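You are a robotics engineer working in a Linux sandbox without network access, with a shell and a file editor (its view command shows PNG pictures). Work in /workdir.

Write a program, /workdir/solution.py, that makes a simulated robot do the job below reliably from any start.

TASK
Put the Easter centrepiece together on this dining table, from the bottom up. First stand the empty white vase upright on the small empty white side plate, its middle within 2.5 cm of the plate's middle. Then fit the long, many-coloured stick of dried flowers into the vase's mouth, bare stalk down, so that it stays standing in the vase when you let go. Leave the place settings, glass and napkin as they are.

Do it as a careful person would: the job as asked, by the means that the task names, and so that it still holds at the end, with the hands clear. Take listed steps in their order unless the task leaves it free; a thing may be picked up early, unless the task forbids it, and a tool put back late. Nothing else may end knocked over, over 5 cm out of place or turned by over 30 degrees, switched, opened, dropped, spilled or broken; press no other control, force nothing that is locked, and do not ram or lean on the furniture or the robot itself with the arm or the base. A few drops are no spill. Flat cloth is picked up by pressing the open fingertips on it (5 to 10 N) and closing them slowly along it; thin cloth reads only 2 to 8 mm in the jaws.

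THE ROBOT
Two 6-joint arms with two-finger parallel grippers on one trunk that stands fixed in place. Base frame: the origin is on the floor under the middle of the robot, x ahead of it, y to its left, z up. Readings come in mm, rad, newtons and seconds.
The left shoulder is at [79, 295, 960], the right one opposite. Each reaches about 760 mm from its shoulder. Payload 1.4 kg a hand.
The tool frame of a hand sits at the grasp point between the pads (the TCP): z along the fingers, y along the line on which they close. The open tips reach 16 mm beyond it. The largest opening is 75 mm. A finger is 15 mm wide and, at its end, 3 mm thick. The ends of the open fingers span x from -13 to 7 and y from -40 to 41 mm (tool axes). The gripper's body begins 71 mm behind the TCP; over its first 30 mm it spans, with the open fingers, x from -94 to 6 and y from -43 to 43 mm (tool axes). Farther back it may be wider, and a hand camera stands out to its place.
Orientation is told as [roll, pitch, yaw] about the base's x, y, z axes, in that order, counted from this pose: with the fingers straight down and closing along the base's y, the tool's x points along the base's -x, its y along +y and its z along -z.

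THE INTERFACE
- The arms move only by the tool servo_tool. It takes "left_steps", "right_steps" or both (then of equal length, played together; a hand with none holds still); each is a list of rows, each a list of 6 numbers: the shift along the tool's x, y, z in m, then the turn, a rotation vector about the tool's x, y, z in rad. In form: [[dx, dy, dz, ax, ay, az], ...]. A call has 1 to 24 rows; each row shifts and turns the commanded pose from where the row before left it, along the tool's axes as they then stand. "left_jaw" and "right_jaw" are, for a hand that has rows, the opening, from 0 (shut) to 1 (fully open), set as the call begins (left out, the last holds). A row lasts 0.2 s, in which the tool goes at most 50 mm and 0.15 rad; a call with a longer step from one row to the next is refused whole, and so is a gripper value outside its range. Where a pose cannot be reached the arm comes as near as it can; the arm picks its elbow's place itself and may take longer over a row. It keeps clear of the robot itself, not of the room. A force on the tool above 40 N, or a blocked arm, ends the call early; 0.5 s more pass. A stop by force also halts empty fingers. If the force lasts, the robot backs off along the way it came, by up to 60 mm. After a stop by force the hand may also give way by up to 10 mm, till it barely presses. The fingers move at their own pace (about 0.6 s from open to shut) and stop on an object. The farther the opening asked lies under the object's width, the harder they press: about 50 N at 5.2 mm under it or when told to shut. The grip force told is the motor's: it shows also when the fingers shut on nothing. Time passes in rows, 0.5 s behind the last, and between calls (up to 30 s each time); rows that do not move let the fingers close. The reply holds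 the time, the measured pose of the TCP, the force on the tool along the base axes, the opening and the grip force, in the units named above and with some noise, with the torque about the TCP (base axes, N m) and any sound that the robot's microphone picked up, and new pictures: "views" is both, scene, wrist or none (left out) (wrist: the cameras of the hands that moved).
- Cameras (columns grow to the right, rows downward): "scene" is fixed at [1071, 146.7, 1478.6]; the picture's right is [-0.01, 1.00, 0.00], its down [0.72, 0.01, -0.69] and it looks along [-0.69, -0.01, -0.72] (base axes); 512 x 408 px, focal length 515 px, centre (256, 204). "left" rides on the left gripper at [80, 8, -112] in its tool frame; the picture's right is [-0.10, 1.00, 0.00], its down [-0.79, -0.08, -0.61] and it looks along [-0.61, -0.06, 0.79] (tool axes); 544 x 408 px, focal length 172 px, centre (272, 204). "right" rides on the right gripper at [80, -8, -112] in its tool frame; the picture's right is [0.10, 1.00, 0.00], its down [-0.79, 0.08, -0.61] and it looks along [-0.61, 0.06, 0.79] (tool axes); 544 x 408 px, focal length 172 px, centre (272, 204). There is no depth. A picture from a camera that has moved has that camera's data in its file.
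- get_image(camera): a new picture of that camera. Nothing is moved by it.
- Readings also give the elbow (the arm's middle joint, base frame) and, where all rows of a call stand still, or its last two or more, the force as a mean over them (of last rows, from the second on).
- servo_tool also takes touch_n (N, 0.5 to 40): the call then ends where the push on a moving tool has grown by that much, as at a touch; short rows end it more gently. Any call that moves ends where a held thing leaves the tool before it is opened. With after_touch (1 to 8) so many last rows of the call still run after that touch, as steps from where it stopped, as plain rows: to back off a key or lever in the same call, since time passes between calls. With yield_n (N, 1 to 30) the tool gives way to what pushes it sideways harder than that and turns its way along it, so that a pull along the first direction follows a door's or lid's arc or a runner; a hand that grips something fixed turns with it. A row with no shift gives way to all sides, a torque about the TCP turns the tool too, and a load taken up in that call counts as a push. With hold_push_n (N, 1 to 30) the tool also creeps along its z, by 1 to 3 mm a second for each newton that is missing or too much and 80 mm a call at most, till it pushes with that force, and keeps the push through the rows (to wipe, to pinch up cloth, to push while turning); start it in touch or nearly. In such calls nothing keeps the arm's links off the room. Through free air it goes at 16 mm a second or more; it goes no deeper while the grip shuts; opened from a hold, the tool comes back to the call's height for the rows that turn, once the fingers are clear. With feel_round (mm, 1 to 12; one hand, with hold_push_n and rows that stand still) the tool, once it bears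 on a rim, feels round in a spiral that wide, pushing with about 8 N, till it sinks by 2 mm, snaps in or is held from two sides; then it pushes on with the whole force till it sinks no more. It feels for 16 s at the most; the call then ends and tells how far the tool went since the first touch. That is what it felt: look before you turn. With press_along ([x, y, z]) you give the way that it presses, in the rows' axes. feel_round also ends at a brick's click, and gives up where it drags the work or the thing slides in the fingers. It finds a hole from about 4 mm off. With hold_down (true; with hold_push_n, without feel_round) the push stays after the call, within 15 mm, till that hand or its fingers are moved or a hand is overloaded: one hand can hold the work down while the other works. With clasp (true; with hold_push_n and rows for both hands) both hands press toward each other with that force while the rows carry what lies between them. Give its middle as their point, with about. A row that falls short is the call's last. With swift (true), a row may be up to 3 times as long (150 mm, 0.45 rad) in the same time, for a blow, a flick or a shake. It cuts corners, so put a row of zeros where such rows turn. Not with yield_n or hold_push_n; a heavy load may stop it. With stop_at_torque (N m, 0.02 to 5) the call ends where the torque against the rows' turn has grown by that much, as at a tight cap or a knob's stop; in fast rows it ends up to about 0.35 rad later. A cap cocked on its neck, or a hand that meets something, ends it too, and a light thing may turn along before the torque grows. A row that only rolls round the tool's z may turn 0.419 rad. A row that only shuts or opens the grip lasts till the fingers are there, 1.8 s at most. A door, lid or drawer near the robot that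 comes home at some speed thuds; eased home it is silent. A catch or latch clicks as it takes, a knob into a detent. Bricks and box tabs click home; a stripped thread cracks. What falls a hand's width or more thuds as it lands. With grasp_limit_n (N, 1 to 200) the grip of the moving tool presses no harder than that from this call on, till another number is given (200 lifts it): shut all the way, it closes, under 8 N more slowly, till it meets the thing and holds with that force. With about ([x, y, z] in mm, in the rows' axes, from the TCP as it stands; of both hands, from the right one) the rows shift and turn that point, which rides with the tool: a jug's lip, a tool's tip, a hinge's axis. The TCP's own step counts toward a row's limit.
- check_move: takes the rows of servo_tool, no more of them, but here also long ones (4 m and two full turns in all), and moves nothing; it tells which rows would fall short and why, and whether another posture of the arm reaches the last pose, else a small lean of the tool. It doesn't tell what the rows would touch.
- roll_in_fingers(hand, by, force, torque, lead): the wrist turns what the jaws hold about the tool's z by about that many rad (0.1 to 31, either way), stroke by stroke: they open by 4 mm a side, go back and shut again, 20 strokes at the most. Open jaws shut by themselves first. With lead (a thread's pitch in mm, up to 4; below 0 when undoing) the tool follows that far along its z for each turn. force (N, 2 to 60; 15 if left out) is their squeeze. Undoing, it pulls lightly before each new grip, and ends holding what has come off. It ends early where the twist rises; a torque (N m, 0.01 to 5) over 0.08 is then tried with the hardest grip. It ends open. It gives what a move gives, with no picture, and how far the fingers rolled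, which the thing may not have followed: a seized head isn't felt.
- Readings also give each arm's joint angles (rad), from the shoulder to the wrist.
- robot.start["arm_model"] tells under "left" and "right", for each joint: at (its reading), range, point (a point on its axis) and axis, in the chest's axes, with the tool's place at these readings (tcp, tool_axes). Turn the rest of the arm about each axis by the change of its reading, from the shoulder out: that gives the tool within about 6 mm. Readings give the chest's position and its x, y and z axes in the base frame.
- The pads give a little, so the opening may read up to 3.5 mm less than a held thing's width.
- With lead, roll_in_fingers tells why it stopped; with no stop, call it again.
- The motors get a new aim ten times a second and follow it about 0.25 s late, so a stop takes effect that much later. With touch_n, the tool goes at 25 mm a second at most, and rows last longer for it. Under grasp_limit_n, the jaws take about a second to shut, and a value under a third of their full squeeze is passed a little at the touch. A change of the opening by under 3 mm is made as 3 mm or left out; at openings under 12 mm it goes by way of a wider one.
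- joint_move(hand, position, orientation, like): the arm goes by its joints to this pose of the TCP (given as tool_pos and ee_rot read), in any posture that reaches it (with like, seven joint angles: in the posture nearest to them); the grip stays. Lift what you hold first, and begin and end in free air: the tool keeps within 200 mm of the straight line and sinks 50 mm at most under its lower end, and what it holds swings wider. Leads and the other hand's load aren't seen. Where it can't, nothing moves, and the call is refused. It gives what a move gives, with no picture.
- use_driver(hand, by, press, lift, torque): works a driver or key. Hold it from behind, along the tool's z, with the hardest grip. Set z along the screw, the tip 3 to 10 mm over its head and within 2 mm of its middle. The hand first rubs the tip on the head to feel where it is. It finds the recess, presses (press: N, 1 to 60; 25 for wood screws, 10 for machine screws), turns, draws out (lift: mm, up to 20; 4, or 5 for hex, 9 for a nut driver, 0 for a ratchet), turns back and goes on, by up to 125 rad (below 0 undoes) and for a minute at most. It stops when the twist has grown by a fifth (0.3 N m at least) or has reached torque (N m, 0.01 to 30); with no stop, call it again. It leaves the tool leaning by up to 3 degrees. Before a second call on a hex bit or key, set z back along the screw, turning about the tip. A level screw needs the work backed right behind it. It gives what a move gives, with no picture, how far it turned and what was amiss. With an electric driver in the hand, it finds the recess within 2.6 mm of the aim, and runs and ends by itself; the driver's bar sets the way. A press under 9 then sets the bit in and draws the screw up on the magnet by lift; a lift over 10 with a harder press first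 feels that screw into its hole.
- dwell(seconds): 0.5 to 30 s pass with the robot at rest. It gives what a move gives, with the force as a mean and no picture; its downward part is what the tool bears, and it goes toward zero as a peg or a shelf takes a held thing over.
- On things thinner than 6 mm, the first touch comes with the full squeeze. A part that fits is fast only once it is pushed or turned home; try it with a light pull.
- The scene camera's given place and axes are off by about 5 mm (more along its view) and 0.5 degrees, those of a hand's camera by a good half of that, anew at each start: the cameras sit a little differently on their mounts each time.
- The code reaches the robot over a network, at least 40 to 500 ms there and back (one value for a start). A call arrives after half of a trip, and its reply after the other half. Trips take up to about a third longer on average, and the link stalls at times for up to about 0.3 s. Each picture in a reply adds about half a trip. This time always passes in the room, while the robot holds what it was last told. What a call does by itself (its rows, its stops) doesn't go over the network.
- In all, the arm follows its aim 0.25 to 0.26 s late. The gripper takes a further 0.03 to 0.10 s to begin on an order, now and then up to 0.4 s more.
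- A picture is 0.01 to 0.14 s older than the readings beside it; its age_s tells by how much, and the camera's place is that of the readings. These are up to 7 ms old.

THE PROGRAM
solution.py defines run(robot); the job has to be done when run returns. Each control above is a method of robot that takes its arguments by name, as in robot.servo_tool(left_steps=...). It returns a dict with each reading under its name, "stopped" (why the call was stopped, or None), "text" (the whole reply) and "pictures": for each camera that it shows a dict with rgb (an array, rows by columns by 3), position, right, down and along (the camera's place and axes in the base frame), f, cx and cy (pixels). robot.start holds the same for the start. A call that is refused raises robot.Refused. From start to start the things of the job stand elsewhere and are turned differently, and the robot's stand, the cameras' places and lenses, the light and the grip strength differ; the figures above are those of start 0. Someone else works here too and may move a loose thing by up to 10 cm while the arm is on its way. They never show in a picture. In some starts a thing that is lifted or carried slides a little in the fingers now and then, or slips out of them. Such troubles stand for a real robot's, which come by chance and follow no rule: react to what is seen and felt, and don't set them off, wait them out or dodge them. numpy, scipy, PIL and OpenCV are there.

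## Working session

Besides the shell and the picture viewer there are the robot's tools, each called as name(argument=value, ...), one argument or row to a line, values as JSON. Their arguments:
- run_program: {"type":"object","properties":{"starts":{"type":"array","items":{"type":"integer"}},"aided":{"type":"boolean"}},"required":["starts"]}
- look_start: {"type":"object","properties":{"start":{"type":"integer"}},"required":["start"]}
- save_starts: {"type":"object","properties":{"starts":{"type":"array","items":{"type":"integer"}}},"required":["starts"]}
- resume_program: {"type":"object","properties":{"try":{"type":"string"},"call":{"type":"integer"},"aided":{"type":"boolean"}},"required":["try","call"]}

Start 0 reads:
clock: 0.0
left_tool_pos: [335.1, 210.7, 977.9]
left_ee_rot: [0.005, -0.005, 0.0]
left_contact_force: [-0.3, 0.9, 0.1]
left_wrist_torque: [-0.02, -0.05, -0.01]
left_width: 74.9
left_finger_force: 0.0
left_joint angles: [0.276, 0.222, 0.0, 1.587, 1.33, 1.576, 0.276]
left_elbow: [134.9, 278.8, 1218.1]
right_tool_pos: [267.8, -57.6, 978.4]
right_ee_rot: [0.002, -0.009, 0.003]
right_contact_force: [0.2, 0.4, 0.9]
right_wrist_torque: [-0.04, -0.02, 0.0]
right_width: 74.9
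right_finger_force: 0.1
right_joint angles: [0.77, 0.291, 0.0, 1.496, 1.347, 1.576, 0.766]
right_elbow: [129.1, -233.0, 1212.9]
chest position: [0.1, 0.1, 960.0]
chest axes: [[1.0, 0.0, 0.0], [0.0, 1.0, 0.0], [0.0, 0.0, 1.0]]
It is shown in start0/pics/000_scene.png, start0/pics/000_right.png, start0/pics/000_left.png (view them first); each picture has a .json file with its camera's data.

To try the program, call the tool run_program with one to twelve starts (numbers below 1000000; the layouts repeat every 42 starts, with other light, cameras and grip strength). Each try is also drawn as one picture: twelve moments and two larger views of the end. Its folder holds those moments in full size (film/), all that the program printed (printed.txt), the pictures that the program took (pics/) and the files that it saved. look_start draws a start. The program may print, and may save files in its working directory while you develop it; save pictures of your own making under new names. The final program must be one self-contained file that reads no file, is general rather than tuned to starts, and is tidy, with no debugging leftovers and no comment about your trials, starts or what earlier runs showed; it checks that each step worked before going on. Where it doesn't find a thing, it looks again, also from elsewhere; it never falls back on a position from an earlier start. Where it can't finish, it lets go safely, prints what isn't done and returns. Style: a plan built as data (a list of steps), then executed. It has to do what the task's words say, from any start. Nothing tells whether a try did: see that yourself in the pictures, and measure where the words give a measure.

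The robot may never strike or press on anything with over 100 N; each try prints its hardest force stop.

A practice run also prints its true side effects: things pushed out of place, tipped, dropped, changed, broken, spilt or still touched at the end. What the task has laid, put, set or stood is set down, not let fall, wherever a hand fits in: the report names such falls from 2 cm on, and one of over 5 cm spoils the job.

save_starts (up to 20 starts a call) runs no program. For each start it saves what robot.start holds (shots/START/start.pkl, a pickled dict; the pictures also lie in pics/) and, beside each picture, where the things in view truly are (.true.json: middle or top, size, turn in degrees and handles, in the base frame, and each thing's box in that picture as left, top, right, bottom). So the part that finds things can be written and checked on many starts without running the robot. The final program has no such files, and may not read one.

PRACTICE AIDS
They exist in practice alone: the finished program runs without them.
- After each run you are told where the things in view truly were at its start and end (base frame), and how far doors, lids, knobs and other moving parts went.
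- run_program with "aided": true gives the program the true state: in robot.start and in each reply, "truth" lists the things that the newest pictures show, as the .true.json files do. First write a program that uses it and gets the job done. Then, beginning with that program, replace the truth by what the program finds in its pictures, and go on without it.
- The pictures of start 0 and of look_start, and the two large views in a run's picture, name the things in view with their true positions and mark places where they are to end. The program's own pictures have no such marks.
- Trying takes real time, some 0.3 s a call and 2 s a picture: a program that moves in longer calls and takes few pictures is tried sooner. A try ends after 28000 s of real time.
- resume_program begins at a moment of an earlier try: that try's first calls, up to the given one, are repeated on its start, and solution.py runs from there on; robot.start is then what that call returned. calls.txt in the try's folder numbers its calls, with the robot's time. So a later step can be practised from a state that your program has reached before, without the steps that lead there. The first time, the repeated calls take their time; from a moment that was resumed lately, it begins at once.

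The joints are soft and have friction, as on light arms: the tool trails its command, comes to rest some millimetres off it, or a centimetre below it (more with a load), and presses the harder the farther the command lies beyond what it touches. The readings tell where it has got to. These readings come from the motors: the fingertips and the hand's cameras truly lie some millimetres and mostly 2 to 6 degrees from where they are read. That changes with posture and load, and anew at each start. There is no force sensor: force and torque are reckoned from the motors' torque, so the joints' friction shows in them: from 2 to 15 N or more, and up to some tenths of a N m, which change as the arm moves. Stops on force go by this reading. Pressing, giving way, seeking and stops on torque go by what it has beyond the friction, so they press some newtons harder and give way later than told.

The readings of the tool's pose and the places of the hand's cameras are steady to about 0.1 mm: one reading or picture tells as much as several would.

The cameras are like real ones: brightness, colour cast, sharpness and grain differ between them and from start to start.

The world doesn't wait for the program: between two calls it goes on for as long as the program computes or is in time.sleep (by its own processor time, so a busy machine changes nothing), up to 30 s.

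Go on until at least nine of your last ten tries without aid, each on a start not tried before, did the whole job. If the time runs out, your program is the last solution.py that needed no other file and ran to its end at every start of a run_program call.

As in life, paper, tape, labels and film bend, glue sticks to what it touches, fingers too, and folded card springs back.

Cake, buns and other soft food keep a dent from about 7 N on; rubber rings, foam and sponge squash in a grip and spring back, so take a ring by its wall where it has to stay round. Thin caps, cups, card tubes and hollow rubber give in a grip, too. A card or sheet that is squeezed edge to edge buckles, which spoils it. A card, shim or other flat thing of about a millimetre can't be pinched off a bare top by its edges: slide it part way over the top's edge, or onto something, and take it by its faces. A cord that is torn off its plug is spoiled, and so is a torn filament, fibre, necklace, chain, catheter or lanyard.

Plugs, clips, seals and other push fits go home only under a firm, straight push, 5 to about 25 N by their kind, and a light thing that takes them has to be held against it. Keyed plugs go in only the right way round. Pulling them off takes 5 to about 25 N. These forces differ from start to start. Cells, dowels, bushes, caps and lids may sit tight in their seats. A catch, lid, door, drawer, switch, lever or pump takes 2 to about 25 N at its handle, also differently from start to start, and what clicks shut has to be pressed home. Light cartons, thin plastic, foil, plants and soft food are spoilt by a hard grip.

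```bash
cd /workdir; ls -laR . | head -50; cat start0/pics/*.json; nproc; free -g; python3 -c "import cv2, scipy, numpy; print(cv2.__version__, scipy.__version__, numpy.__version__)"; pip list 2>/dev/null
```

```text
.:
total 16
drwxr-xr-x  4 agent agent 4096 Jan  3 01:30 .
drwxr-xr-x 22 root  root  4096 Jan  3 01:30 ..
drwxr-xr-x  2 agent agent 4096 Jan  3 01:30 pics
drwxr-xr-x  3 agent agent 4096 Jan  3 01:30 start0

./pics:
total 8
drwxr-xr-x 2 agent agent 4096 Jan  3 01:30 .
drwxr-xr-x 4 agent agent 4096 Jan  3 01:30 ..

./start0:
total 12
drwxr-xr-x 3 agent agent 4096 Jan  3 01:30 .
drwxr-xr-x 4 agent agent 4096 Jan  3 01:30 ..
drwxr-xr-x 2 agent agent 4096 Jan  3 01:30 pics

./start0/pics:
total 972
drwxr-xr-x 2 agent agent   4096 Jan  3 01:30 .
drwxr-xr-x 3 agent agent   4096 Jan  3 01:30 ..
-rw-r--r-- 1 agent agent    194 Jan  1  1970 000_left.json
-rw-r--r-- 1 agent agent 324664 Jan  1  1970 000_left.png
-rw-r--r-- 1 agent agent    195 Jan  1  1970 000_right.json
-rw-r--r-- 1 agent agent 338532 Jan  1  1970 000_right.png
-rw-r--r-- 1 agent agent    196 Jan  1  1970 000_scene.json
-rw-r--r-- 1 agent agent 303622 Jan  1  1970 000_scene.png
{"position": [253.6, 216.3, 1089.1], "right": [0.098, 0.9952, 0.006], "down": [0.783, -0.0808, 0.6168], "along": [0.6143, -0.0559, -0.7871], "f": 172.0, "cx": 272.0, "cy": 204.0, "age_s": 0.042}{"position": [186.5, -64.8, 1089.2], "right": [-0.1004, 0.9949, 0.0003], "down": [0.7805, 0.0786, 0.6203], "along": [0.6171, 0.0625, -0.7844], "f": 172.0, "cx": 272.0, "cy": 204.0, "age_s": 0.03}{"position": [1071.0, 146.7, 1478.6], "right": [-0.014, 0.9999, 0.0], "down": [0.7242, 0.0101, -0.6895], "along": [-0.6895, -0.0096, -0.7242], "f": 515.4, "cx": 256.0, "cy": 204.0, "age_s": 0.107}2
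               total        used        free      shared  buff/cache   available
Mem:               3           0           3           0           0           3
Swap:              0           0           0
4.12.0 1.16.1 2.3.5
```

View /workdir/start0/pics/000_scene.png

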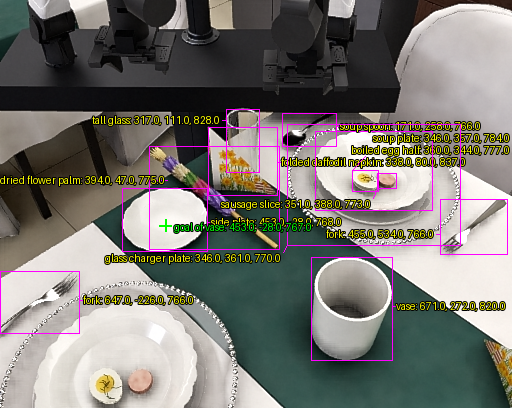

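View /workdir/start0/pics/000_left.png

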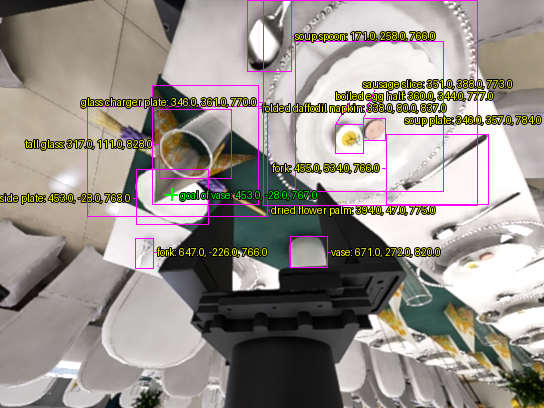

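View /workdir/start0/pics/000_right.png

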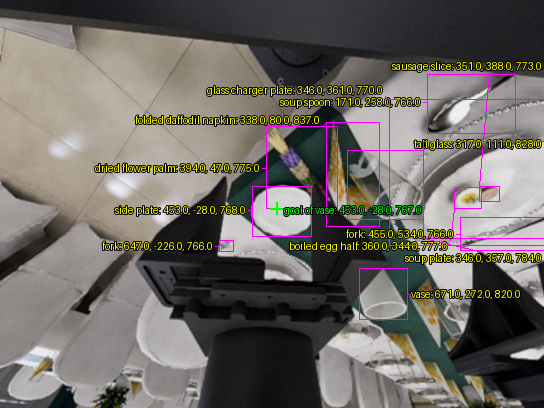

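save_starts(
  starts=[0,1,2,3,4,5,6,7,8,9,10,11,12,13,14,15,16,17,18,19],
)

```text
shots/0: start.pkl, pics/000_scene.true.json, pics/000_right.true.json, pics/000_left.true.json
shots/1: start.pkl, pics/000_scene.true.json, pics/000_right.true.json, pics/000_left.true.json
shots/2: start.pkl, pics/000_scene.true.json, pics/000_right.true.json, pics/000_left.true.json
shots/3: start.pkl, pics/000_scene.true.json, pics/000_right.true.json, pics/000_left.true.json
shots/4: start.pkl, pics/000_scene.true.json, pics/000_right.true.json, pics/000_left.true.json
shots/5: start.pkl, pics/000_scene.true.json, pics/000_right.true.json, pics/000_left.true.json
shots/6: start.pkl, pics/000_scene.true.json, pics/000_right.true.json, pics/000_left.true.json
shots/7: start.pkl, pics/000_scene.true.json, pics/000_right.true.json, pics/000_left.true.json
shots/8: start.pkl, pics/000_scene.true.json, pics/000_right.true.json, pics/000_left.true.json
shots/9: start.pkl, pics/000_scene.true.json, pics/000_right.true.json, pics/000_left.true.json
shots/10: start.pkl, pics/000_scene.true.json, pics/000_right.true.json, pics/000_left.true.json
shots/11: start.pkl, pics/000_scene.true.json, pics/000_right.true.json, pics/000_left.true.json
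shots/12: start.pkl, pics/000_scene.true.json, pics/000_right.true.json, pics/000_left.true.json
shots/13: start.pkl, pics/000_scene.true.json, pics/000_right.true.json, pics/000_left.true.json
shots/14: start.pkl, pics/000_scene.true.json, pics/000_right.true.json, pics/000_left.true.json
shots/15: start.pkl, pics/000_scene.true.json, pics/000_right.true.json, pics/000_left.true.json
shots/16: start.pkl, pics/000_scene.true.json, pics/000_right.true.json, pics/000_left.true.json
shots/17: start.pkl, pics/000_scene.true.json, pics/000_right.true.json, pics/000_left.true.json
shots/18: start.pkl, pics/000_scene.true.json, pics/000_right.true.json, pics/000_left.true.json
shots/19: start.pkl, pics/000_scene.true.json, pics/000_right.true.json, pics/000_left.true.json
```

```bash
cd /workdir; ls shots/0 shots/0/pics; cat shots/0/pics/000_scene.true.json; python3 -c "
import pickle
d=pickle.load(open('shots/0/start.pkl','rb'))
for k,v in d.items():
    if k=='pictures':
        for c,p in v.items(): print(c,{a:(b.shape if a=='rgb' else b) for a,b in p.items()})
    else: print(k,repr(v))
"
```

```text
shots/0:
pics
start.pkl

shots/0/pics:
000_left.json
000_left.png
000_left.true.json
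000_right.json
000_right.png
000_right.true.json
000_scene.json
000_scene.png
000_scene.true.json
{"time_s": 0.0, "things": [{"name": "vase", "centre": [671.0, 272.0, 820.0], "size": [104.0, 104.0, 120.0], "yaw": 140.0, "tilt": 0, "foot_top_z": [760.0, 880.0], "box": [311, 257, 392, 360]}, {"name": "side plate", "centre": [453.0, -28.0, 768.0], "size": [152.0, 152.0, 17.0], "yaw": 135.0, "tilt": 0, "foot_top_z": [760.0, 777.0], "box": [122, 188, 207, 251]}, {"name": "dried flower palm", "centre": [394.0, 47.0, 775.0], "size": [358.0, 32.0, 31.0], "yaw": -135.0, "tilt": 0, "foot_top_z": [760.0, 791.0], "box": [149, 146, 279, 249]}, {"name": "tall glass", "centre": [317.0, 111.0, 828.0], "size": [61.0, 61.0, 135.0], "yaw": 135.0, "tilt": 0, "foot_top_z": [760.0, 895.0], "box": [226, 109, 259, 172]}, {"name": "folded daffodil napkin", "centre": [338.0, 80.0, 837.0], "size": [196.0, 76.0, 155.0], "yaw": -133.0, "tilt": 0, "foot_top_z": [760.0, 915.0], "box": [208, 127, 277, 195]}, {"name": "boiled egg half", "centre": [360.0, 344.0, 777.0], "size": [54.0, 41.0, 18.0], "yaw": 39.0, "tilt": 0, "foot_top_z": [768.0, 786.0], "box": [352, 170, 378, 191]}, {"name": "soup plate", "centre": [346.0, 357.0, 784.0], "size": [216.0, 205.0, 40.0], "yaw": 126.0, "tilt": 0, "foot_top_z": [764.0, 804.0], "box": [315, 131, 432, 210]}, {"name": "soup spoon", "centre": [171.0, 258.0, 766.0], "size": [195.0, 43.0, 13.0], "yaw": -42.0, "tilt": 0, "foot_top_z": [760.0, 773.0], "box": [282, 113, 336, 146]}, {"name": "glass charger plate", "centre": [346.0, 361.0, 770.0], "size": [334.0, 318.0, 21.0], "yaw": -154.0, "tilt": 0, "foot_top_z": [760.0, 781.0], "box": [287, 124, 460, 245]}, {"name": "sausage slice", "centre": [351.0, 388.0, 773.0], "size": [35.0, 35.0, 10.0], "yaw": 135.0, "tilt": 0, "foot_top_z":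 [768.0, 778.0], "box": [377, 173, 396, 188]}, {"name": "fork", "centre": [455.0, 534.0, 766.0], "size": [195.0, 25.0, 12.0], "yaw": -48.0, "tilt": 0, "foot_top_z": [760.0, 772.0], "box": [440, 199, 507, 254]}, {"name": "fork", "centre": [647.0, -226.0, 766.0], "size": [195.0, 25.0, 12.0], "yaw": 137.0, "tilt": 0, "foot_top_z": [760.0, 772.0], "box": [0, 271, 79, 333]}]}stopped None
text 'clock: 0.0\nleft_tool_pos: [335.1, 210.7, 977.9]\nleft_ee_rot: [0.005, -0.005, 0.0]\nleft_contact_force: [-0.3, 0.9, 0.1]\nleft_wrist_torque: [-0.02, -0.05, -0.01]\nleft_width: 74.9\nleft_finger_force: 0.0\nleft_joint angles: [0.276, 0.222, 0.0, 1.587, 1.33, 1.576, 0.276]\nleft_elbow: [134.9, 278.8, 1218.1]\nright_tool_pos: [267.8, -57.6, 978.4]\nright_ee_rot: [0.002, -0.009, 0.003]\nright_contact_force: [0.2, 0.4, 0.9]\nright_wrist_torque: [-0.04, -0.02, 0.0]\nright_width: 74.9\nright_finger_force: 0.1\nright_joint angles: [0.77, 0.291, 0.0, 1.496, 1.347, 1.576, 0.766]\nright_elbow: [129.1, -233.0, 1212.9]\nchest position: [0.1, 0.1, 960.0]\nchest axes: [[1.0, 0.0, 0.0], [0.0, 1.0, 0.0], [0.0, 0.0, 1.0]]'
clock 0.0
left_tool_pos [335.1, 210.7, 977.9]
left_ee_rot [0.005, -0.005, 0.0]
left_contact_force [-0.3, 0.9, 0.1]
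left_wrist_torque [-0.02, -0.05, -0.01]
left_width 74.9
left_finger_force 0.0
left_joint angles [0.276, 0.222, 0.0, 1.587, 1.33, 1.576, 0.276]
left_elbow [134.9, 278.8, 1218.1]
right_tool_pos [267.8, -57.6, 978.4]
right_ee_rot [0.002, -0.009, 0.003]
right_contact_force [0.2, 0.4, 0.9]
right_wrist_torque [-0.04, -0.02, 0.0]
right_width 74.9
right_finger_force 0.1
right_joint angles [0.77, 0.291, 0.0, 1.496, 1.347, 1.576, 0.766]
right_elbow [129.1, -233.0, 1212.9]
chest position [0.1, 0.1, 960.0]
chest axes [[1.0, 0.0, 0.0], [0.0, 1.0, 0.0], [0.0, 0.0, 1.0]]
scene {'position': array([1071. ,  146.7, 1478.6]), 'right': array([-0.014 ,  0.9999,  0.    ]), 'down': array([ 0.7242,  0.0101, -0.6895]), 'along': array([-0.6895, -0.0096, -0.7242]), 'f': 515.4, 'cx': 256.0, 'cy': 204.0, 'age_s': 0.107, 'rgb': (408, 512, 3)}
right {'position': array([ 186.5,  -64.8, 1089.2]), 'right': array([-1.004e-01,  9.949e-01,  3.000e-04]), 'down': array([0.7805, 0.0786, 0.6203]), 'along': array([ 0.6171,  0.0625, -0.7844]), 'f': 172.0, 'cx': 272.0, 'cy': 204.0, 'age_s': 0.03, 'rgb': (408, 544, 3)}
left {'position': array([ 253.6,  216.3, 1089.1]), 'right': array([0.098 , 0.9952, 0.006 ]), 'down': array([ 0.783 , -0.0808,  0.6168]), 'along': array([ 0.6143, -0.0559, -0.7871]), 'f': 172.0, 'cx': 272.0, 'cy': 204.0, 'age_s': 0.042, 'rgb': (408, 544, 3)}
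arm_model {'left': {'at': [0.27594, 0.22201, 0.0, 1.58581, 1.33064, 1.57673, 0.27576], 'range': [[-2.58309, 3.01942], [-1.53589, 2.05949], [0.0, 0.0], [0.03491, 3.05433], [-1.53589, 1.53589], [0.03491, 3.10669], [-2.05949, 2.05949]], 'point': [[60.0, 300.0, -40.9], [79.2, 294.5, 0.0], [79.2, 294.5, 0.0], [135.2, 278.7, 257.5], [377.9, 210.0, 258.3], [416.1, 199.2, 184.4], [378.3, 210.1, 149.0]], 'axis': [[0.0, 0.0, -1.0], [0.2724, 0.9622, 0.0], [0.0, 0.0, 0.0], [0.2724, 0.9622, 0.0], [0.2724, 0.9622, 0.0], [0.9622, -0.2724, 0.003], [-0.0045, -0.0049, 1.0]], 'slides': [False, False, False, False, False, False, False], 'tcp': [334.9, 210.8, 17.8], 'tool_axes': [[-1.0, 0.0002, -0.0045], [0.0001, 1.0, 0.0049], [0.0045, 0.0049, -1.0]]}, 'right': {'at': [0.76952, 0.29147, 0.0, 1.49522, 1.34827, 1.57603, 0.7662], 'range': [[-2.58309, 3.01942], [-1.53589, 2.05949], [0.0, 0.0], [0.03491, 3.05433], [-1.53589, 1.53589], [0.03491, 3.10669], [-2.05949, 2.05949]], 'point': [[60.0, -300.0, -40.9], [74.3, -286.1, 0.0], [74.3, -286.1, 0.0], [128.8, -233.3, 252.9], [309.9, -57.8, 259.0], [338.7, -30.0, 185.3], [310.6, -57.5, 149.7]], 'axis': [[0.0, 0.0, 1.0], [-0.6958, 0.7182, 0.0], [0.0, 0.0, 0.0], [-0.6958, 0.7182, 0.0], [-0.6958, 0.7182, 0.0], [-0.7182, -0.6958, -0.0067], [0.0084, 0.0009, -1.0]], 'slides': [False, False, False, False, False, False, False], 'tcp': [267.7, -57.5, 18.3], 'tool_axes': [[-1.0, -0.0033, -0.0084], [-0.0034, 1.0, 0.0009], [0.0084, 0.0009, -1.0]]}}
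```

save_starts(
  starts=[20,21,22,23,24,25,26,27,28,29,30,31,32,33,34,35,36,37,38,39],
)

```text
shots/20: start.pkl, pics/000_scene.true.json, pics/000_right.true.json, pics/000_left.true.json
shots/21: start.pkl, pics/000_scene.true.json, pics/000_right.true.json, pics/000_left.true.json
shots/22: start.pkl, pics/000_scene.true.json, pics/000_right.true.json, pics/000_left.true.json
shots/23: start.pkl, pics/000_scene.true.json, pics/000_right.true.json, pics/000_left.true.json
shots/24: start.pkl, pics/000_scene.true.json, pics/000_right.true.json, pics/000_left.true.json
shots/25: start.pkl, pics/000_scene.true.json, pics/000_right.true.json, pics/000_left.true.json
shots/26: start.pkl, pics/000_scene.true.json, pics/000_right.true.json, pics/000_left.true.json
shots/27: start.pkl, pics/000_scene.true.json, pics/000_right.true.json, pics/000_left.true.json
shots/28: start.pkl, pics/000_scene.true.json, pics/000_right.true.json, pics/000_left.true.json
shots/29: start.pkl, pics/000_scene.true.json, pics/000_right.true.json, pics/000_left.true.json
shots/30: start.pkl, pics/000_scene.true.json, pics/000_right.true.json, pics/000_left.true.json
shots/31: start.pkl, pics/000_scene.true.json, pics/000_right.true.json, pics/000_left.true.json
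shots/32: start.pkl, pics/000_scene.true.json, pics/000_right.true.json, pics/000_left.true.json
shots/33: start.pkl, pics/000_scene.true.json, pics/000_right.true.json, pics/000_left.true.json
shots/34: start.pkl, pics/000_scene.true.json, pics/000_right.true.json, pics/000_left.true.json
shots/35: start.pkl, pics/000_scene.true.json, pics/000_right.true.json, pics/000_left.true.json
shots/36: start.pkl, pics/000_scene.true.json, pics/000_right.true.json, pics/000_left.true.json
shots/37: start.pkl, pics/000_scene.true.json, pics/000_right.true.json, pics/000_left.true.json
shots/38: start.pkl, pics/000_scene.true.json, pics/000_right.true.json, pics/000_left.true.json
shots/39: start.pkl, pics/000_scene.true.json, pics/000_right.true.json, pics/000_left.true.json
```

```bash
cd /workdir; cat > show.py <<'E'
import pickle,json,sys,numpy as np,cv2
def truth(s):
    T={}
    for c in ('scene','left','right'):
        for t in json.load(open(f'shots/{s}/pics/000_{c}.true.json'))['things']:
            T.setdefault((t['name'],tuple(t['centre'])),t)
    return list(T.values())
if __name__=='__main__':
  for s in range(40):
    d=pickle.load(open(f'shots/{s}/start.pkl','rb'))
    T=truth(s)
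    o=[]
    for n in ('vase','side plate','dried flower palm','tall glass','folded daffodil napkin'):
        for t in T:
            if t['name']==n: o.append(f"{n[:5]} {[int(x) for x in t['centre']]} {int(t['yaw']) if n[0] in 'df' else ''}"+(str([int(x) for x in t['size']]) if n[0] in 'vsd' else ''))
    print(s,' | '.join(o), d['pictures']['scene']['position'], d['chest position'])
E
python3 show.py
```

```text
0 vase [671, 272, 820] [104, 104, 120] | side  [453, -28, 768] [152, 152, 17] | dried [394, 47, 775] -135[358, 32, 31] | tall  [317, 111, 828]  | folde [338, 80, 837] -133 [1071.   146.7 1478.6] [0.1, 0.1, 960.0]
1 vase [643, 187, 820] [104, 104, 120] | side  [488, -64, 768] [152, 152, 17] | dried [429, 12, 775] -135[358, 32, 31] | tall  [352, 76, 828]  | folde [374, 45, 837] -133 [1027.6 -314.8 1321.4] [0.1, 0.1, 960.0]
2 vase [691, 288, 820] [104, 104, 120] | side  [488, 7, 768] [152, 152, 17] | dried [429, 82, 775] -135[358, 32, 31] | tall  [352, 146, 828]  | folde [374, 115, 837] -133 [ 758.4 -508.1 1341.9] [-0.1, -0.0, 960.1]
3 vase [731, 263, 820] [104, 104, 120] | side  [523, -28, 768] [152, 152, 17] | dried [464, 47, 775] -135[358, 32, 31] | tall  [387, 111, 828]  | folde [409, 80, 837] -133 [ 713.1 -345.4 1581.8] [0.0, 0.1, 960.1]
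4 vase [705, 214, 820] [104, 104, 120] | side  [488, -64, 768] [152, 152, 17] | dried [429, 12, 775] -135[358, 32, 31] | tall  [352, 76, 828]  | folde [374, 45, 837] -133 [ 401.9 -810.9 1688.4] [0.1, -0.2, 960.0]
5 vase [655, 260, 820] [104, 104, 120] | side  [488, 7, 768] [152, 152, 17] | dried [429, 82, 775] -135[358, 32, 31] | tall  [352, 146, 828]  | folde [374, 115, 837] -133 [ 987.5 -550.9 1614.8] [-0.0, -0.1, 960.0]
6 vase [726, 18, 820] [104, 104, 120] | side  [350, -40, 768] [152, 152, 17] | dried [362, 55, 775] -180[358, 32, 31] | tall  [352, 155, 828]  | folde [346, 117, 837] -178 [1076.1  185.9 1432. ] [0.2, 0.1, 959.9]
7 vase [654, 189, 820] [104, 104, 120] | side  [488, -64, 768] [152, 152, 17] | dried [429, 12, 775] -135[358, 32, 31] | tall  [352, 76, 828]  | folde [374, 45, 837] -133 [ 330.  -494.2 1484.4] [0.1, 0.0, 960.0]
8 vase [644, 186, 820] [104, 104, 120] | side  [488, -64, 768] [152, 152, 17] | dried [429, 12, 775] -135[358, 32, 31] | tall  [352, 76, 828]  | folde [374, 45, 837] -133 [ 917.8  -30.7 1560.1] [0.1, -0.2, 959.9]Traceback (most recent call last):
  File "/workdir/show.py", line 11, in <module>
    T=truth(s)
  File "/workdir/show.py", line 6, in truth
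    T.setdefault((t['name'],tuple(t['centre'])),t)
                                  ~^^^^^^^^^^
KeyError: 'centre'
```

save_starts(
  starts=[40,41,42,43,44,45,46,47,48,49,50,51,52,53,54,55,56,57,58,59],
)

```text
shots/40: start.pkl, pics/000_scene.true.json, pics/000_right.true.json, pics/000_left.true.json
shots/41: start.pkl, pics/000_scene.true.json, pics/000_right.true.json, pics/000_left.true.json
shots/42: start.pkl, pics/000_scene.true.json, pics/000_right.true.json, pics/000_left.true.json
shots/43: start.pkl, pics/000_scene.true.json, pics/000_right.true.json, pics/000_left.true.json
shots/44: start.pkl, pics/000_scene.true.json, pics/000_right.true.json, pics/000_left.true.json
shots/45: start.pkl, pics/000_scene.true.json, pics/000_right.true.json, pics/000_left.true.json
shots/46: start.pkl, pics/000_scene.true.json, pics/000_right.true.json, pics/000_left.true.json
shots/47: start.pkl, pics/000_scene.true.json, pics/000_right.true.json, pics/000_left.true.json
shots/48: start.pkl, pics/000_scene.true.json, pics/000_right.true.json, pics/000_left.true.json
shots/49: start.pkl, pics/000_scene.true.json, pics/000_right.true.json, pics/000_left.true.json
shots/50: start.pkl, pics/000_scene.true.json, pics/000_right.true.json, pics/000_left.true.json
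shots/51: start.pkl, pics/000_scene.true.json, pics/000_right.true.json, pics/000_left.true.json
shots/52: start.pkl, pics/000_scene.true.json, pics/000_right.true.json, pics/000_left.true.json
shots/53: start.pkl, pics/000_scene.true.json, pics/000_right.true.json, pics/000_left.true.json
shots/54: start.pkl, pics/000_scene.true.json, pics/000_right.true.json, pics/000_left.true.json
shots/55: start.pkl, pics/000_scene.true.json, pics/000_right.true.json, pics/000_left.true.json
shots/56: start.pkl, pics/000_scene.true.json, pics/000_right.true.json, pics/000_left.true.json
shots/57: start.pkl, pics/000_scene.true.json, pics/000_right.true.json, pics/000_left.true.json
shots/58: start.pkl, pics/000_scene.true.json, pics/000_right.true.json, pics/000_left.true.json
shots/59: start.pkl, pics/000_scene.true.json, pics/000_right.true.json, pics/000_left.true.json
```

```bash
cd /workdir; grep -o '{"name": "[a-z ]*", "[^c][^}]*}' shots/9/pics/*.true.json | head; sed -i "s/T.setdefault((t\['name'\],tuple(t\['centre'\])),t)/if 'centre' in t: T.setdefault((t['name'],tuple(t['centre'])),t)/; s/range(40)/range(60)/" show.py; python3 show.py
```

```text
shots/9/pics/000_left.true.json:{"name": "vase", "top": [724.0, 187.0, 766.0], "size": [66.0, 66.0], "yaw": 48.0}
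shots/9/pics/000_right.true.json:{"name": "vase", "top": [724.0, 187.0, 766.0], "size": [66.0, 66.0], "yaw": 48.0}
shots/9/pics/000_scene.true.json:{"name": "vase", "top": [724.0, 187.0, 766.0], "size": [66.0, 66.0], "yaw": 48.0}
0 vase [671, 272, 820] [104, 104, 120] | side  [453, -28, 768] [152, 152, 17] | dried [394, 47, 775] -135[358, 32, 31] | tall  [317, 111, 828]  | folde [338, 80, 837] -133 [1071.   146.7 1478.6] [0.1, 0.1, 960.0]
1 vase [643, 187, 820] [104, 104, 120] | side  [488, -64, 768] [152, 152, 17] | dried [429, 12, 775] -135[358, 32, 31] | tall  [352, 76, 828]  | folde [374, 45, 837] -133 [1027.6 -314.8 1321.4] [0.1, 0.1, 960.0]
2 vase [691, 288, 820] [104, 104, 120] | side  [488, 7, 768] [152, 152, 17] | dried [429, 82, 775] -135[358, 32, 31] | tall  [352, 146, 828]  | folde [374, 115, 837] -133 [ 758.4 -508.1 1341.9] [-0.1, -0.0, 960.1]
3 vase [731, 263, 820] [104, 104, 120] | side  [523, -28, 768] [152, 152, 17] | dried [464, 47, 775] -135[358, 32, 31] | tall  [387, 111, 828]  | folde [409, 80, 837] -133 [ 713.1 -345.4 1581.8] [0.0, 0.1, 960.1]
4 vase [705, 214, 820] [104, 104, 120] | side  [488, -64, 768] [152, 152, 17] | dried [429, 12, 775] -135[358, 32, 31] | tall  [352, 76, 828]  | folde [374, 45, 837] -133 [ 401.9 -810.9 1688.4] [0.1, -0.2, 960.0]
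5 vase [655, 260, 820] [104, 104, 120] | side  [488, 7, 768] [152, 152, 17] | dried [429, 82, 775] -135[358, 32, 31] | tall  [352, 146, 828]  | folde [374, 115, 837] -133 [ 987.5 -550.9 1614.8] [-0.0, -0.1, 960.0]
6 vase [726, 18, 820] [104, 104, 120] | side  [350, -40, 768] [152, 152, 17] | dried [362, 55, 775] -180[358, 32, 31] | tall  [352, 155, 828]  | folde [346, 117, 837] -178 [1076.1  185.9 1432. ] [0.2, 0.1, 959.9]
7 vase [654, 189, 820] [104, 104, 120] | side  [488, -64, 768] [152, 152, 17] | dried [429, 12, 775] -135[358, 32, 31] | tall  [352, 76, 828]  | folde [374, 45, 837] -133 [ 330.  -494.2 1484.4] [0.1, 0.0, 960.0]
8 vase [644, 186, 820] [104, 104, 120] | side  [488, -64, 768] [152, 152, 17] | dried [429, 12, 775] -135[358, 32, 31] | tall  [352, 76, 828]  | folde [374, 45, 837] -133 [ 917.8  -30.7 1560.1] [0.1, -0.2, 959.9]
9 vase [724, 187, 820] [104, 104, 120] | side  [559, -64, 768] [152, 152, 17] | dried [500, 12, 775] -135[358, 32, 31] | tall  [423, 76, 828]  | folde [444, 45, 837] -133 [ 913.   354.6 1555.2] [-0.1, 0.1, 959.9]
10 vase [699, 237, 820] [104, 104, 120] | side  [523, -28, 768] [152, 152, 17] | dried [464, 47, 775] -135[358, 32, 31] | tall  [387, 111, 828]  | folde [409, 80, 837] -133 [ 698.2 -309.3 1590.1] [-0.1, -0.0, 960.0]
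11 vase [731, 199, 820] [104, 104, 120] | side  [559, -64, 768] [152, 152, 17] | dried [500, 12, 775] -135[358, 32, 31] | tall  [423, 76, 828]  | folde [444, 45, 837] -133 [ 715.3 -497.3 1450.3] [0.1, -0.0, 960.1]
12 vase [687, 223, 820] [104, 104, 120] | side  [488, -64, 768] [152, 152, 17] | dried [429, 12, 775] -135[358, 32, 31] | tall  [352, 76, 828]  | folde [374, 45, 837] -133 [ 780.5 -366.4 1481.9] [-0.2, -0.1, 960.0]
13 vase [668, 177, 820] [104, 104, 120] | side  [488, -64, 768] [152, 152, 17] | dried [429, 12, 775] -135[358, 32, 31] | tall  [352, 76, 828]  | folde [374, 45, 837] -133 [ 611.4 -546.1 1418.8] [-0.1, 0.2, 959.8]
14 vase [680, 192, 820] [104, 104, 120] | side  [488, -64, 768] [152, 152, 17] | dried [429, 12, 775] -135[358, 32, 31] | tall  [352, 76, 828]  | folde [374, 45, 837] -133 [ 607.5 -539.2 1442.1] [0.1, -0.1, 960.0]
15 vase [647, 196, 820] [104, 104, 120] | side  [488, -64, 768] [152, 152, 17] | dried [429, 12, 775] -135[358, 32, 31] | tall  [352, 76, 828]  | folde [374, 45, 837] -133 [1060.   224.4 1396.6] [0.1, 0.1, 960.0]
16 vase [695, 237, 820] [104, 104, 120] | side  [488, -64, 768] [152, 152, 17] | dried [429, 12, 775] -135[358, 32, 31] | tall  [352, 76, 828]  | folde [374, 45, 837] -133 [ 406.  -408.8 1580. ] [0.1, -0.1, 960.1]
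17 vase [633, 170, 820] [104, 104, 120] | side  [488, -64, 768] [152, 152, 17] | dried [429, 12, 775] -135[358, 32, 31] | tall  [352, 76, 828]  | folde [374, 45, 837] -133 [ 992.6 -256.9 1398.3] [0.2, 0.0, 960.1]
18 vase [626, 211, 820] [104, 104, 120] | side  [453, -28, 768] [152, 152, 17] | dried [394, 47, 775] -135[358, 32, 31] | tall  [317, 111, 828]  | folde [338, 80, 837] -133 [ 492.5 -391.8 1564.1] [0.1, -0.0, 960.0]
19 vase [641, 248, 820] [104, 104, 120] | side  [488, 7, 768] [152, 152, 17] | dried [429, 82, 775] -135[358, 32, 31] | tall  [352, 146, 828]  | folde [374, 115, 837] -133 [ 521.7 -537.9 1364.2] [-0.1, 0.1, 960.1]
20 vase [668, 204, 820] [104, 104, 120] | side  [488, -64, 768] [152, 152, 17] | dried [429, 12, 775] -135[358, 32, 31] | tall  [352, 76, 828]  | folde [374, 45, 837] -133 [1109.1 -500.9 1698.6] [0.1, 0.1, 960.1]
21 vase [646, 177, 820] [104, 104, 120] | side  [488, -64, 768] [152, 152, 17] | dried [429, 12, 775] -135[358, 32, 31] | tall  [352, 76, 828]  | folde [374, 45, 837] -133 [ 820.9 -469.1 1373.8] [-0.1, 0.1, 960.2]
22 vase [598, 199, 820] [104, 104, 120] | side  [453, -28, 768] [152, 152, 17] | dried [394, 47, 775] -135[358, 32, 31] | tall  [317, 111, 828]  | folde [338, 80, 837] -133 [ 671.8 -531.9 1361.5] [-0.1, -0.1, 960.1]
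23 vase [584, 202, 820] [104, 104, 120] | side  [453, -28, 768] [152, 152, 17] | dried [394, 47, 775] -135[358, 32, 31] | tall  [317, 111, 828]  | folde [338, 80, 837] -133 [ 903.2 -177.9 1478.2] [-0.1, -0.1, 959.9]
24 vase [646, 250, 820] [104, 104, 120] | side  [453, -28, 768] [152, 152, 17] | dried [394, 47, 775] -135[358, 32, 31] | tall  [317, 111, 828]  | folde [338, 80, 837] -133 [ 763.1 -455.8 1428.8] [0.0, -0.0, 960.1]
25 vase [635, 163, 820] [104, 104, 120] | side  [488, -64, 768] [152, 152, 17] | dried [429, 12, 775] -135[358, 32, 31] | tall  [352, 76, 828]  | folde [374, 45, 837] -133 [ 658.8 -455.1 1484.2] [-0.1, -0.0, 960.1]
26 vase [709, 291, 820] [104, 104, 120] | side  [488, 7, 768] [152, 152, 17] | dried [429, 82, 775] -135[358, 32, 31] | tall  [352, 146, 828]  | folde [374, 115, 837] -133 [ 471.7 -782.6 1656.7] [-0.0, -0.1, 959.9]
27 vase [631, 179, 820] [104, 104, 120] | side  [488, -64, 768] [152, 152, 17] | dried [429, 12, 775] -135[358, 32, 31] | tall  [352, 76, 828]  | folde [374, 45, 837] -133 [ 851.2   11.1 1586.7] [0.1, 0.1, 960.0]
28 vase [612, 217, 820] [104, 104, 120] | side  [453, -28, 768] [152, 152, 17] | dried [394, 47, 775] -135[358, 32, 31] | tall  [317, 111, 828]  | folde [338, 80, 837] -133 [ 586.7 -471.1 1464.5] [-0.2, 0.2, 959.9]
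29 vase [622, 233, 820] [104, 104, 120] | side  [453, -28, 768] [152, 152, 17] | dried [394, 47, 775] -135[358, 32, 31] | tall  [317, 111, 828]  | folde [338, 80, 837] -133 [ 851.1 -273.1 1512.9] [-0.0, 0.1, 960.0]
30 vase [781, 228, 820] [104, 104, 120] | side  [559, -64, 768] [152, 152, 17] | dried [500, 12, 775] -135[358, 32, 31] | tall  [423, 76, 828]  | folde [444, 45, 837] -133 [ 754.7 -540.2 1405.7] [-0.0, 0.0, 959.9]
31 vase [703, 216, 820] [104, 104, 120] | side  [488, -64, 768] [152, 152, 17] | dried [429, 12, 775] -135[358, 32, 31] | tall  [352, 76, 828]  | folde [374, 45, 837] -133 [1349.  -431.2 1499.4] [0.0, 0.1, 960.0]
32 vase [684, 273, 820] [104, 104, 120] | side  [488, 7, 768] [152, 152, 17] | dried [429, 82, 775] -135[358, 32, 31] | tall  [352, 146, 828]  | folde [374, 115, 837] -133 [ 945.9  324.7 1553.8] [-0.1, -0.1, 959.9]
33 vase [654, 186, 820] [104, 104, 120] | side  [488, -64, 768] [152, 152, 17] | dried [429, 12, 775] -135[358, 32, 31] | tall  [352, 76, 828]  | folde [374, 45, 837] -133 [ 558.8  643.  1591.8] [-0.1, -0.1, 960.1]
34 vase [609, 216, 820] [104, 104, 120] | side  [453, -28, 768] [152, 152, 17] | dried [394, 47, 775] -135[358, 32, 31] | tall  [317, 111, 828]  | folde [338, 80, 837] -133 [ 864.  -438.2 1334.2] [-0.0, 0.1, 960.0]
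35 vase [635, 243, 820] [104, 104, 120] | side  [453, -28, 768] [152, 152, 17] | dried [394, 47, 775] -135[358, 32, 31] | tall  [317, 111, 828]  | folde [338, 80, 837] -133 [ 923.3 -212.4 1483.9] [0.1, 0.0, 960.1]
36 vase [723, 175, 820] [104, 104, 120] | side  [559, -64, 768] [152, 152, 17] | dried [500, 12, 775] -135[358, 32, 31] | tall  [423, 76, 828]  | folde [444, 45, 837] -133 [ 678.9 -402.4 1544.5] [0.1, -0.0, 960.0]
37 vase [675, 267, 820] [104, 104, 120] | side  [453, -28, 768] [152, 152, 17] | dried [394, 47, 775] -135[358, 32, 31] | tall  [317, 111, 828]  | folde [338, 80, 837] -133 [ 512.4 -541.6 1431.3] [-0.0, -0.0, 960.2]
38 vase [646, 164, 820] [104, 104, 120] | side  [488, -64, 768] [152, 152, 17] | dried [429, 12, 775] -135[358, 32, 31] | tall  [352, 76, 828]  | folde [374, 45, 837] -133 [ 881.8 -243.1 1517.5] [0.1, -0.0, 960.0]
39 vase [680, 203, 820] [104, 104, 120] | side  [523, -28, 768] [152, 152, 17] | dried [464, 47, 775] -135[358, 32, 31] | tall  [387, 111, 828]  | folde [409, 80, 837] -133 [ 181.4 -534.1 1315.5] [0.1, 0.2, 960.0]
40 vase [716, 166, 820] [104, 104, 120] | side  [559, -64, 768] [152, 152, 17] | dried [500, 12, 775] -135[358, 32, 31] | tall  [423, 76, 828]  | folde [444, 45, 837] -133 [ 537.  -428.2 1540. ] [-0.1, -0.0, 959.8]
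41 vase [716, 181, 820] [104, 104, 120] | side  [559, -64, 768] [152, 152, 17] | dried [500, 12, 775] -135[358, 32, 31] | tall  [423, 76, 828]  | folde [444, 45, 837] -133 [ 389.1 -358.8 1612.4] [0.0, 0.0, 960.0]
42 vase [671, 272, 820] [104, 104, 120] | side  [453, -28, 768] [152, 152, 17] | dried [394, 47, 775] -135[358, 32, 31] | tall  [317, 111, 828]  | folde [338, 80, 837] -133 [ 505.6 -599.8 1347.1] [-0.1, -0.0, 959.9]
43 vase [643, 187, 820] [104, 104, 120] | side  [488, -64, 768] [152, 152, 17] | dried [429, 12, 775] -135[358, 32, 31] | tall  [352, 76, 828]  | folde [374, 45, 837] -133 [ 850.3 -550.2 1807.3] [0.1, -0.1, 960.0]
44 vase [691, 288, 820] [104, 104, 120] | side  [488, 7, 768] [152, 152, 17] | dried [429, 82, 775] -135[358, 32, 31] | tall  [352, 146, 828]  | folde [374, 115, 837] -133 [ 498.3 -465.6 1492.5] [0.0, -0.0, 960.1]
45 vase [731, 263, 820] [104, 104, 120] | side  [523, -28, 768] [152, 152, 17] | dried [464, 47, 775] -135[358, 32, 31] | tall  [387, 111, 828]  | folde [409, 80, 837] -133 [ 618.1 -453.3 1512.9] [0.2, 0.1, 959.8]
46 vase [705, 214, 820] [104, 104, 120] | side  [488, -64, 768] [152, 152, 17] | dried [429, 12, 775] -135[358, 32, 31] | tall  [352, 76, 828]  | folde [374, 45, 837] -133 [ 954.  301. 1570.] [0.1, 0.2, 960.0]
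47 vase [655, 260, 820] [104, 104, 120] | side  [488, 7, 768] [152, 152, 17] | dried [429, 82, 775] -135[358, 32, 31] | tall  [352, 146, 828]  | folde [374, 115, 837] -133 [ 409.5 -530.8 1382.8] [-0.0, 0.1, 960.0]
48 vase [726, 18, 820] [104, 104, 120] | side  [350, -40, 768] [152, 152, 17] | dried [362, 55, 775] -180[358, 32, 31] | tall  [353, 155, 828]  | folde [346, 117, 837] -178 [1026.2  -60.7 1509.1] [0.0, 0.0, 959.9]
49 vase [654, 189, 820] [104, 104, 120] | side  [488, -64, 768] [152, 152, 17] | dried [429, 12, 775] -135[358, 32, 31] | tall  [352, 76, 828]  | folde [374, 45, 837] -133 [ 455.2 -517.5 1487. ] [0.0, -0.0, 960.0]
50 vase [644, 186, 820] [104, 104, 120] | side  [488, -64, 768] [152, 152, 17] | dried [429, 12, 775] -135[358, 32, 31] | tall  [352, 76, 828]  | folde [374, 45, 837] -133 [ 534.9 -577.4 1386.9] [-0.1, -0.0, 959.7]
51 vase [724, 187, 820] [104, 104, 120] | side  [559, -64, 768] [152, 152, 17] | dried [500, 12, 775] -135[358, 32, 31] | tall  [423, 76, 828]  | folde [444, 45, 837] -133 [ 954.1 -475.6 1798.8] [-0.0, -0.1, 960.1]
52 vase [699, 237, 820] [104, 104, 120] | side  [523, -28, 768] [152, 152, 17] | dried [464, 47, 775] -135[358, 32, 31] | tall  [387, 111, 828]  | folde [409, 80, 837] -133 [ 290.4 -510.1 1414. ] [0.1, -0.1, 960.1]
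53 vase [731, 199, 820] [104, 104, 120] | side  [559, -64, 768] [152, 152, 17] | dried [500, 12, 775] -135[358, 32, 31] | tall  [423, 76, 828]  | folde [444, 45, 837] -133 [ 980.1  301.2 1582.9] [0.1, 0.1, 960.1]
54 vase [687, 223, 820] [104, 104, 120] | side  [488, -64, 768] [152, 152, 17] | dried [429, 12, 775] -135[358, 32, 31] | tall  [352, 76, 828]  | folde [374, 45, 837] -133 [ 999.3 -180.8 1422.5] [-0.0, -0.1, 960.2]
55 vase [668, 177, 820] [104, 104, 120] | side  [488, -64, 768] [152, 152, 17] | dried [429, 12, 775] -135[358, 32, 31] | tall  [352, 76, 828]  | folde [374, 45, 837] -133 [ 656.9 -372.4 1538.9] [0.0, -0.1, 960.0]
56 vase [680, 192, 820] [104, 104, 120] | side  [488, -64, 768] [152, 152, 17] | dried [429, 12, 775] -135[358, 32, 31] | tall  [352, 76, 828]  | folde [374, 45, 837] -133 [ 800.6 -470.3 1410.9] [-0.1, 0.1, 959.8]
57 vase [647, 196, 820] [104, 104, 120] | side  [488, -64, 768] [152, 152, 17] | dried [429, 12, 775] -135[358, 32, 31] | tall  [352, 76, 828]  | folde [374, 45, 837] -133 [ 853.7 -365.2 1472.7] [-0.1, -0.2, 960.0]
58 vase [695, 237, 820] [104, 104, 120] | side  [488, -64, 768] [152, 152, 17] | dried [429, 12, 775] -135[358, 32, 31] | tall  [352, 76, 828]  | folde [374, 45, 837] -133 [ 884.1 -453.7 1380.3] [0.0, 0.1, 960.0]
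59 vase [633, 170, 820] [104, 104, 120] | side  [488, -64, 768] [152, 152, 17] | dried [429, 12, 775] -135[358, 32, 31] | tall  [352, 76, 828]  | folde [374, 45, 837] -133 [ 638.1 -713.5 1736.5] [0.1, -0.1, 960.0]
```

```bash
cd /workdir; mkdir -p v; cat > mont.py <<'E'
import pickle,sys,numpy as np,cv2
def montage(ims,cols,scale=1.0):
    h=max(i.shape[0] for i in ims); w=max(i.shape[1] for i in ims)
    rows=(len(ims)+cols-1)//cols
    M=np.zeros((rows*h,cols*w,3),np.uint8)
    for k,i in enumerate(ims):
        M[(k//cols)*h:(k//cols)*h+i.shape[0],(k%cols)*w:(k%cols)*w+i.shape[1]]=i
    return cv2.resize(M,None,fx=scale,fy=scale,interpolation=cv2.INTER_AREA if scale<1 else cv2.INTER_CUBIC)
if __name__=='__main__':
    cam=sys.argv[1]; ss=[int(a) for a in sys.argv[3:]]
    ims=[]
    for s in ss:
        d=pickle.load(open(f'shots/{s}/start.pkl','rb'))
        im=np.ascontiguousarray(d['pictures'][cam]['rgb'][...,::-1]); cv2.putText(im,str(s),(5,20),0,0.7,(0,0,255),2); ims.append(im)
    cv2.imwrite(sys.argv[2],montage(ims,4 if len(ims)>4 else 2))
E
python3 mont.py scene v/a.png 0 1 2 3 4 5 6 7 8 9 10 11; python3 mont.py scene v/b.png 12 13 16 18 19 26 30 31 33 37 39 41
python3 -c "
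import pickle,cv2
d=pickle.load(open('shots/0/start.pkl','rb'))
cv2.imwrite('v/c.png',cv2.resize(d['pictures']['scene']['rgb'][...,::-1],None,fx=3,fy=3,interpolation=cv2.INTER_CUBIC))"
```

```text
(no output)
```

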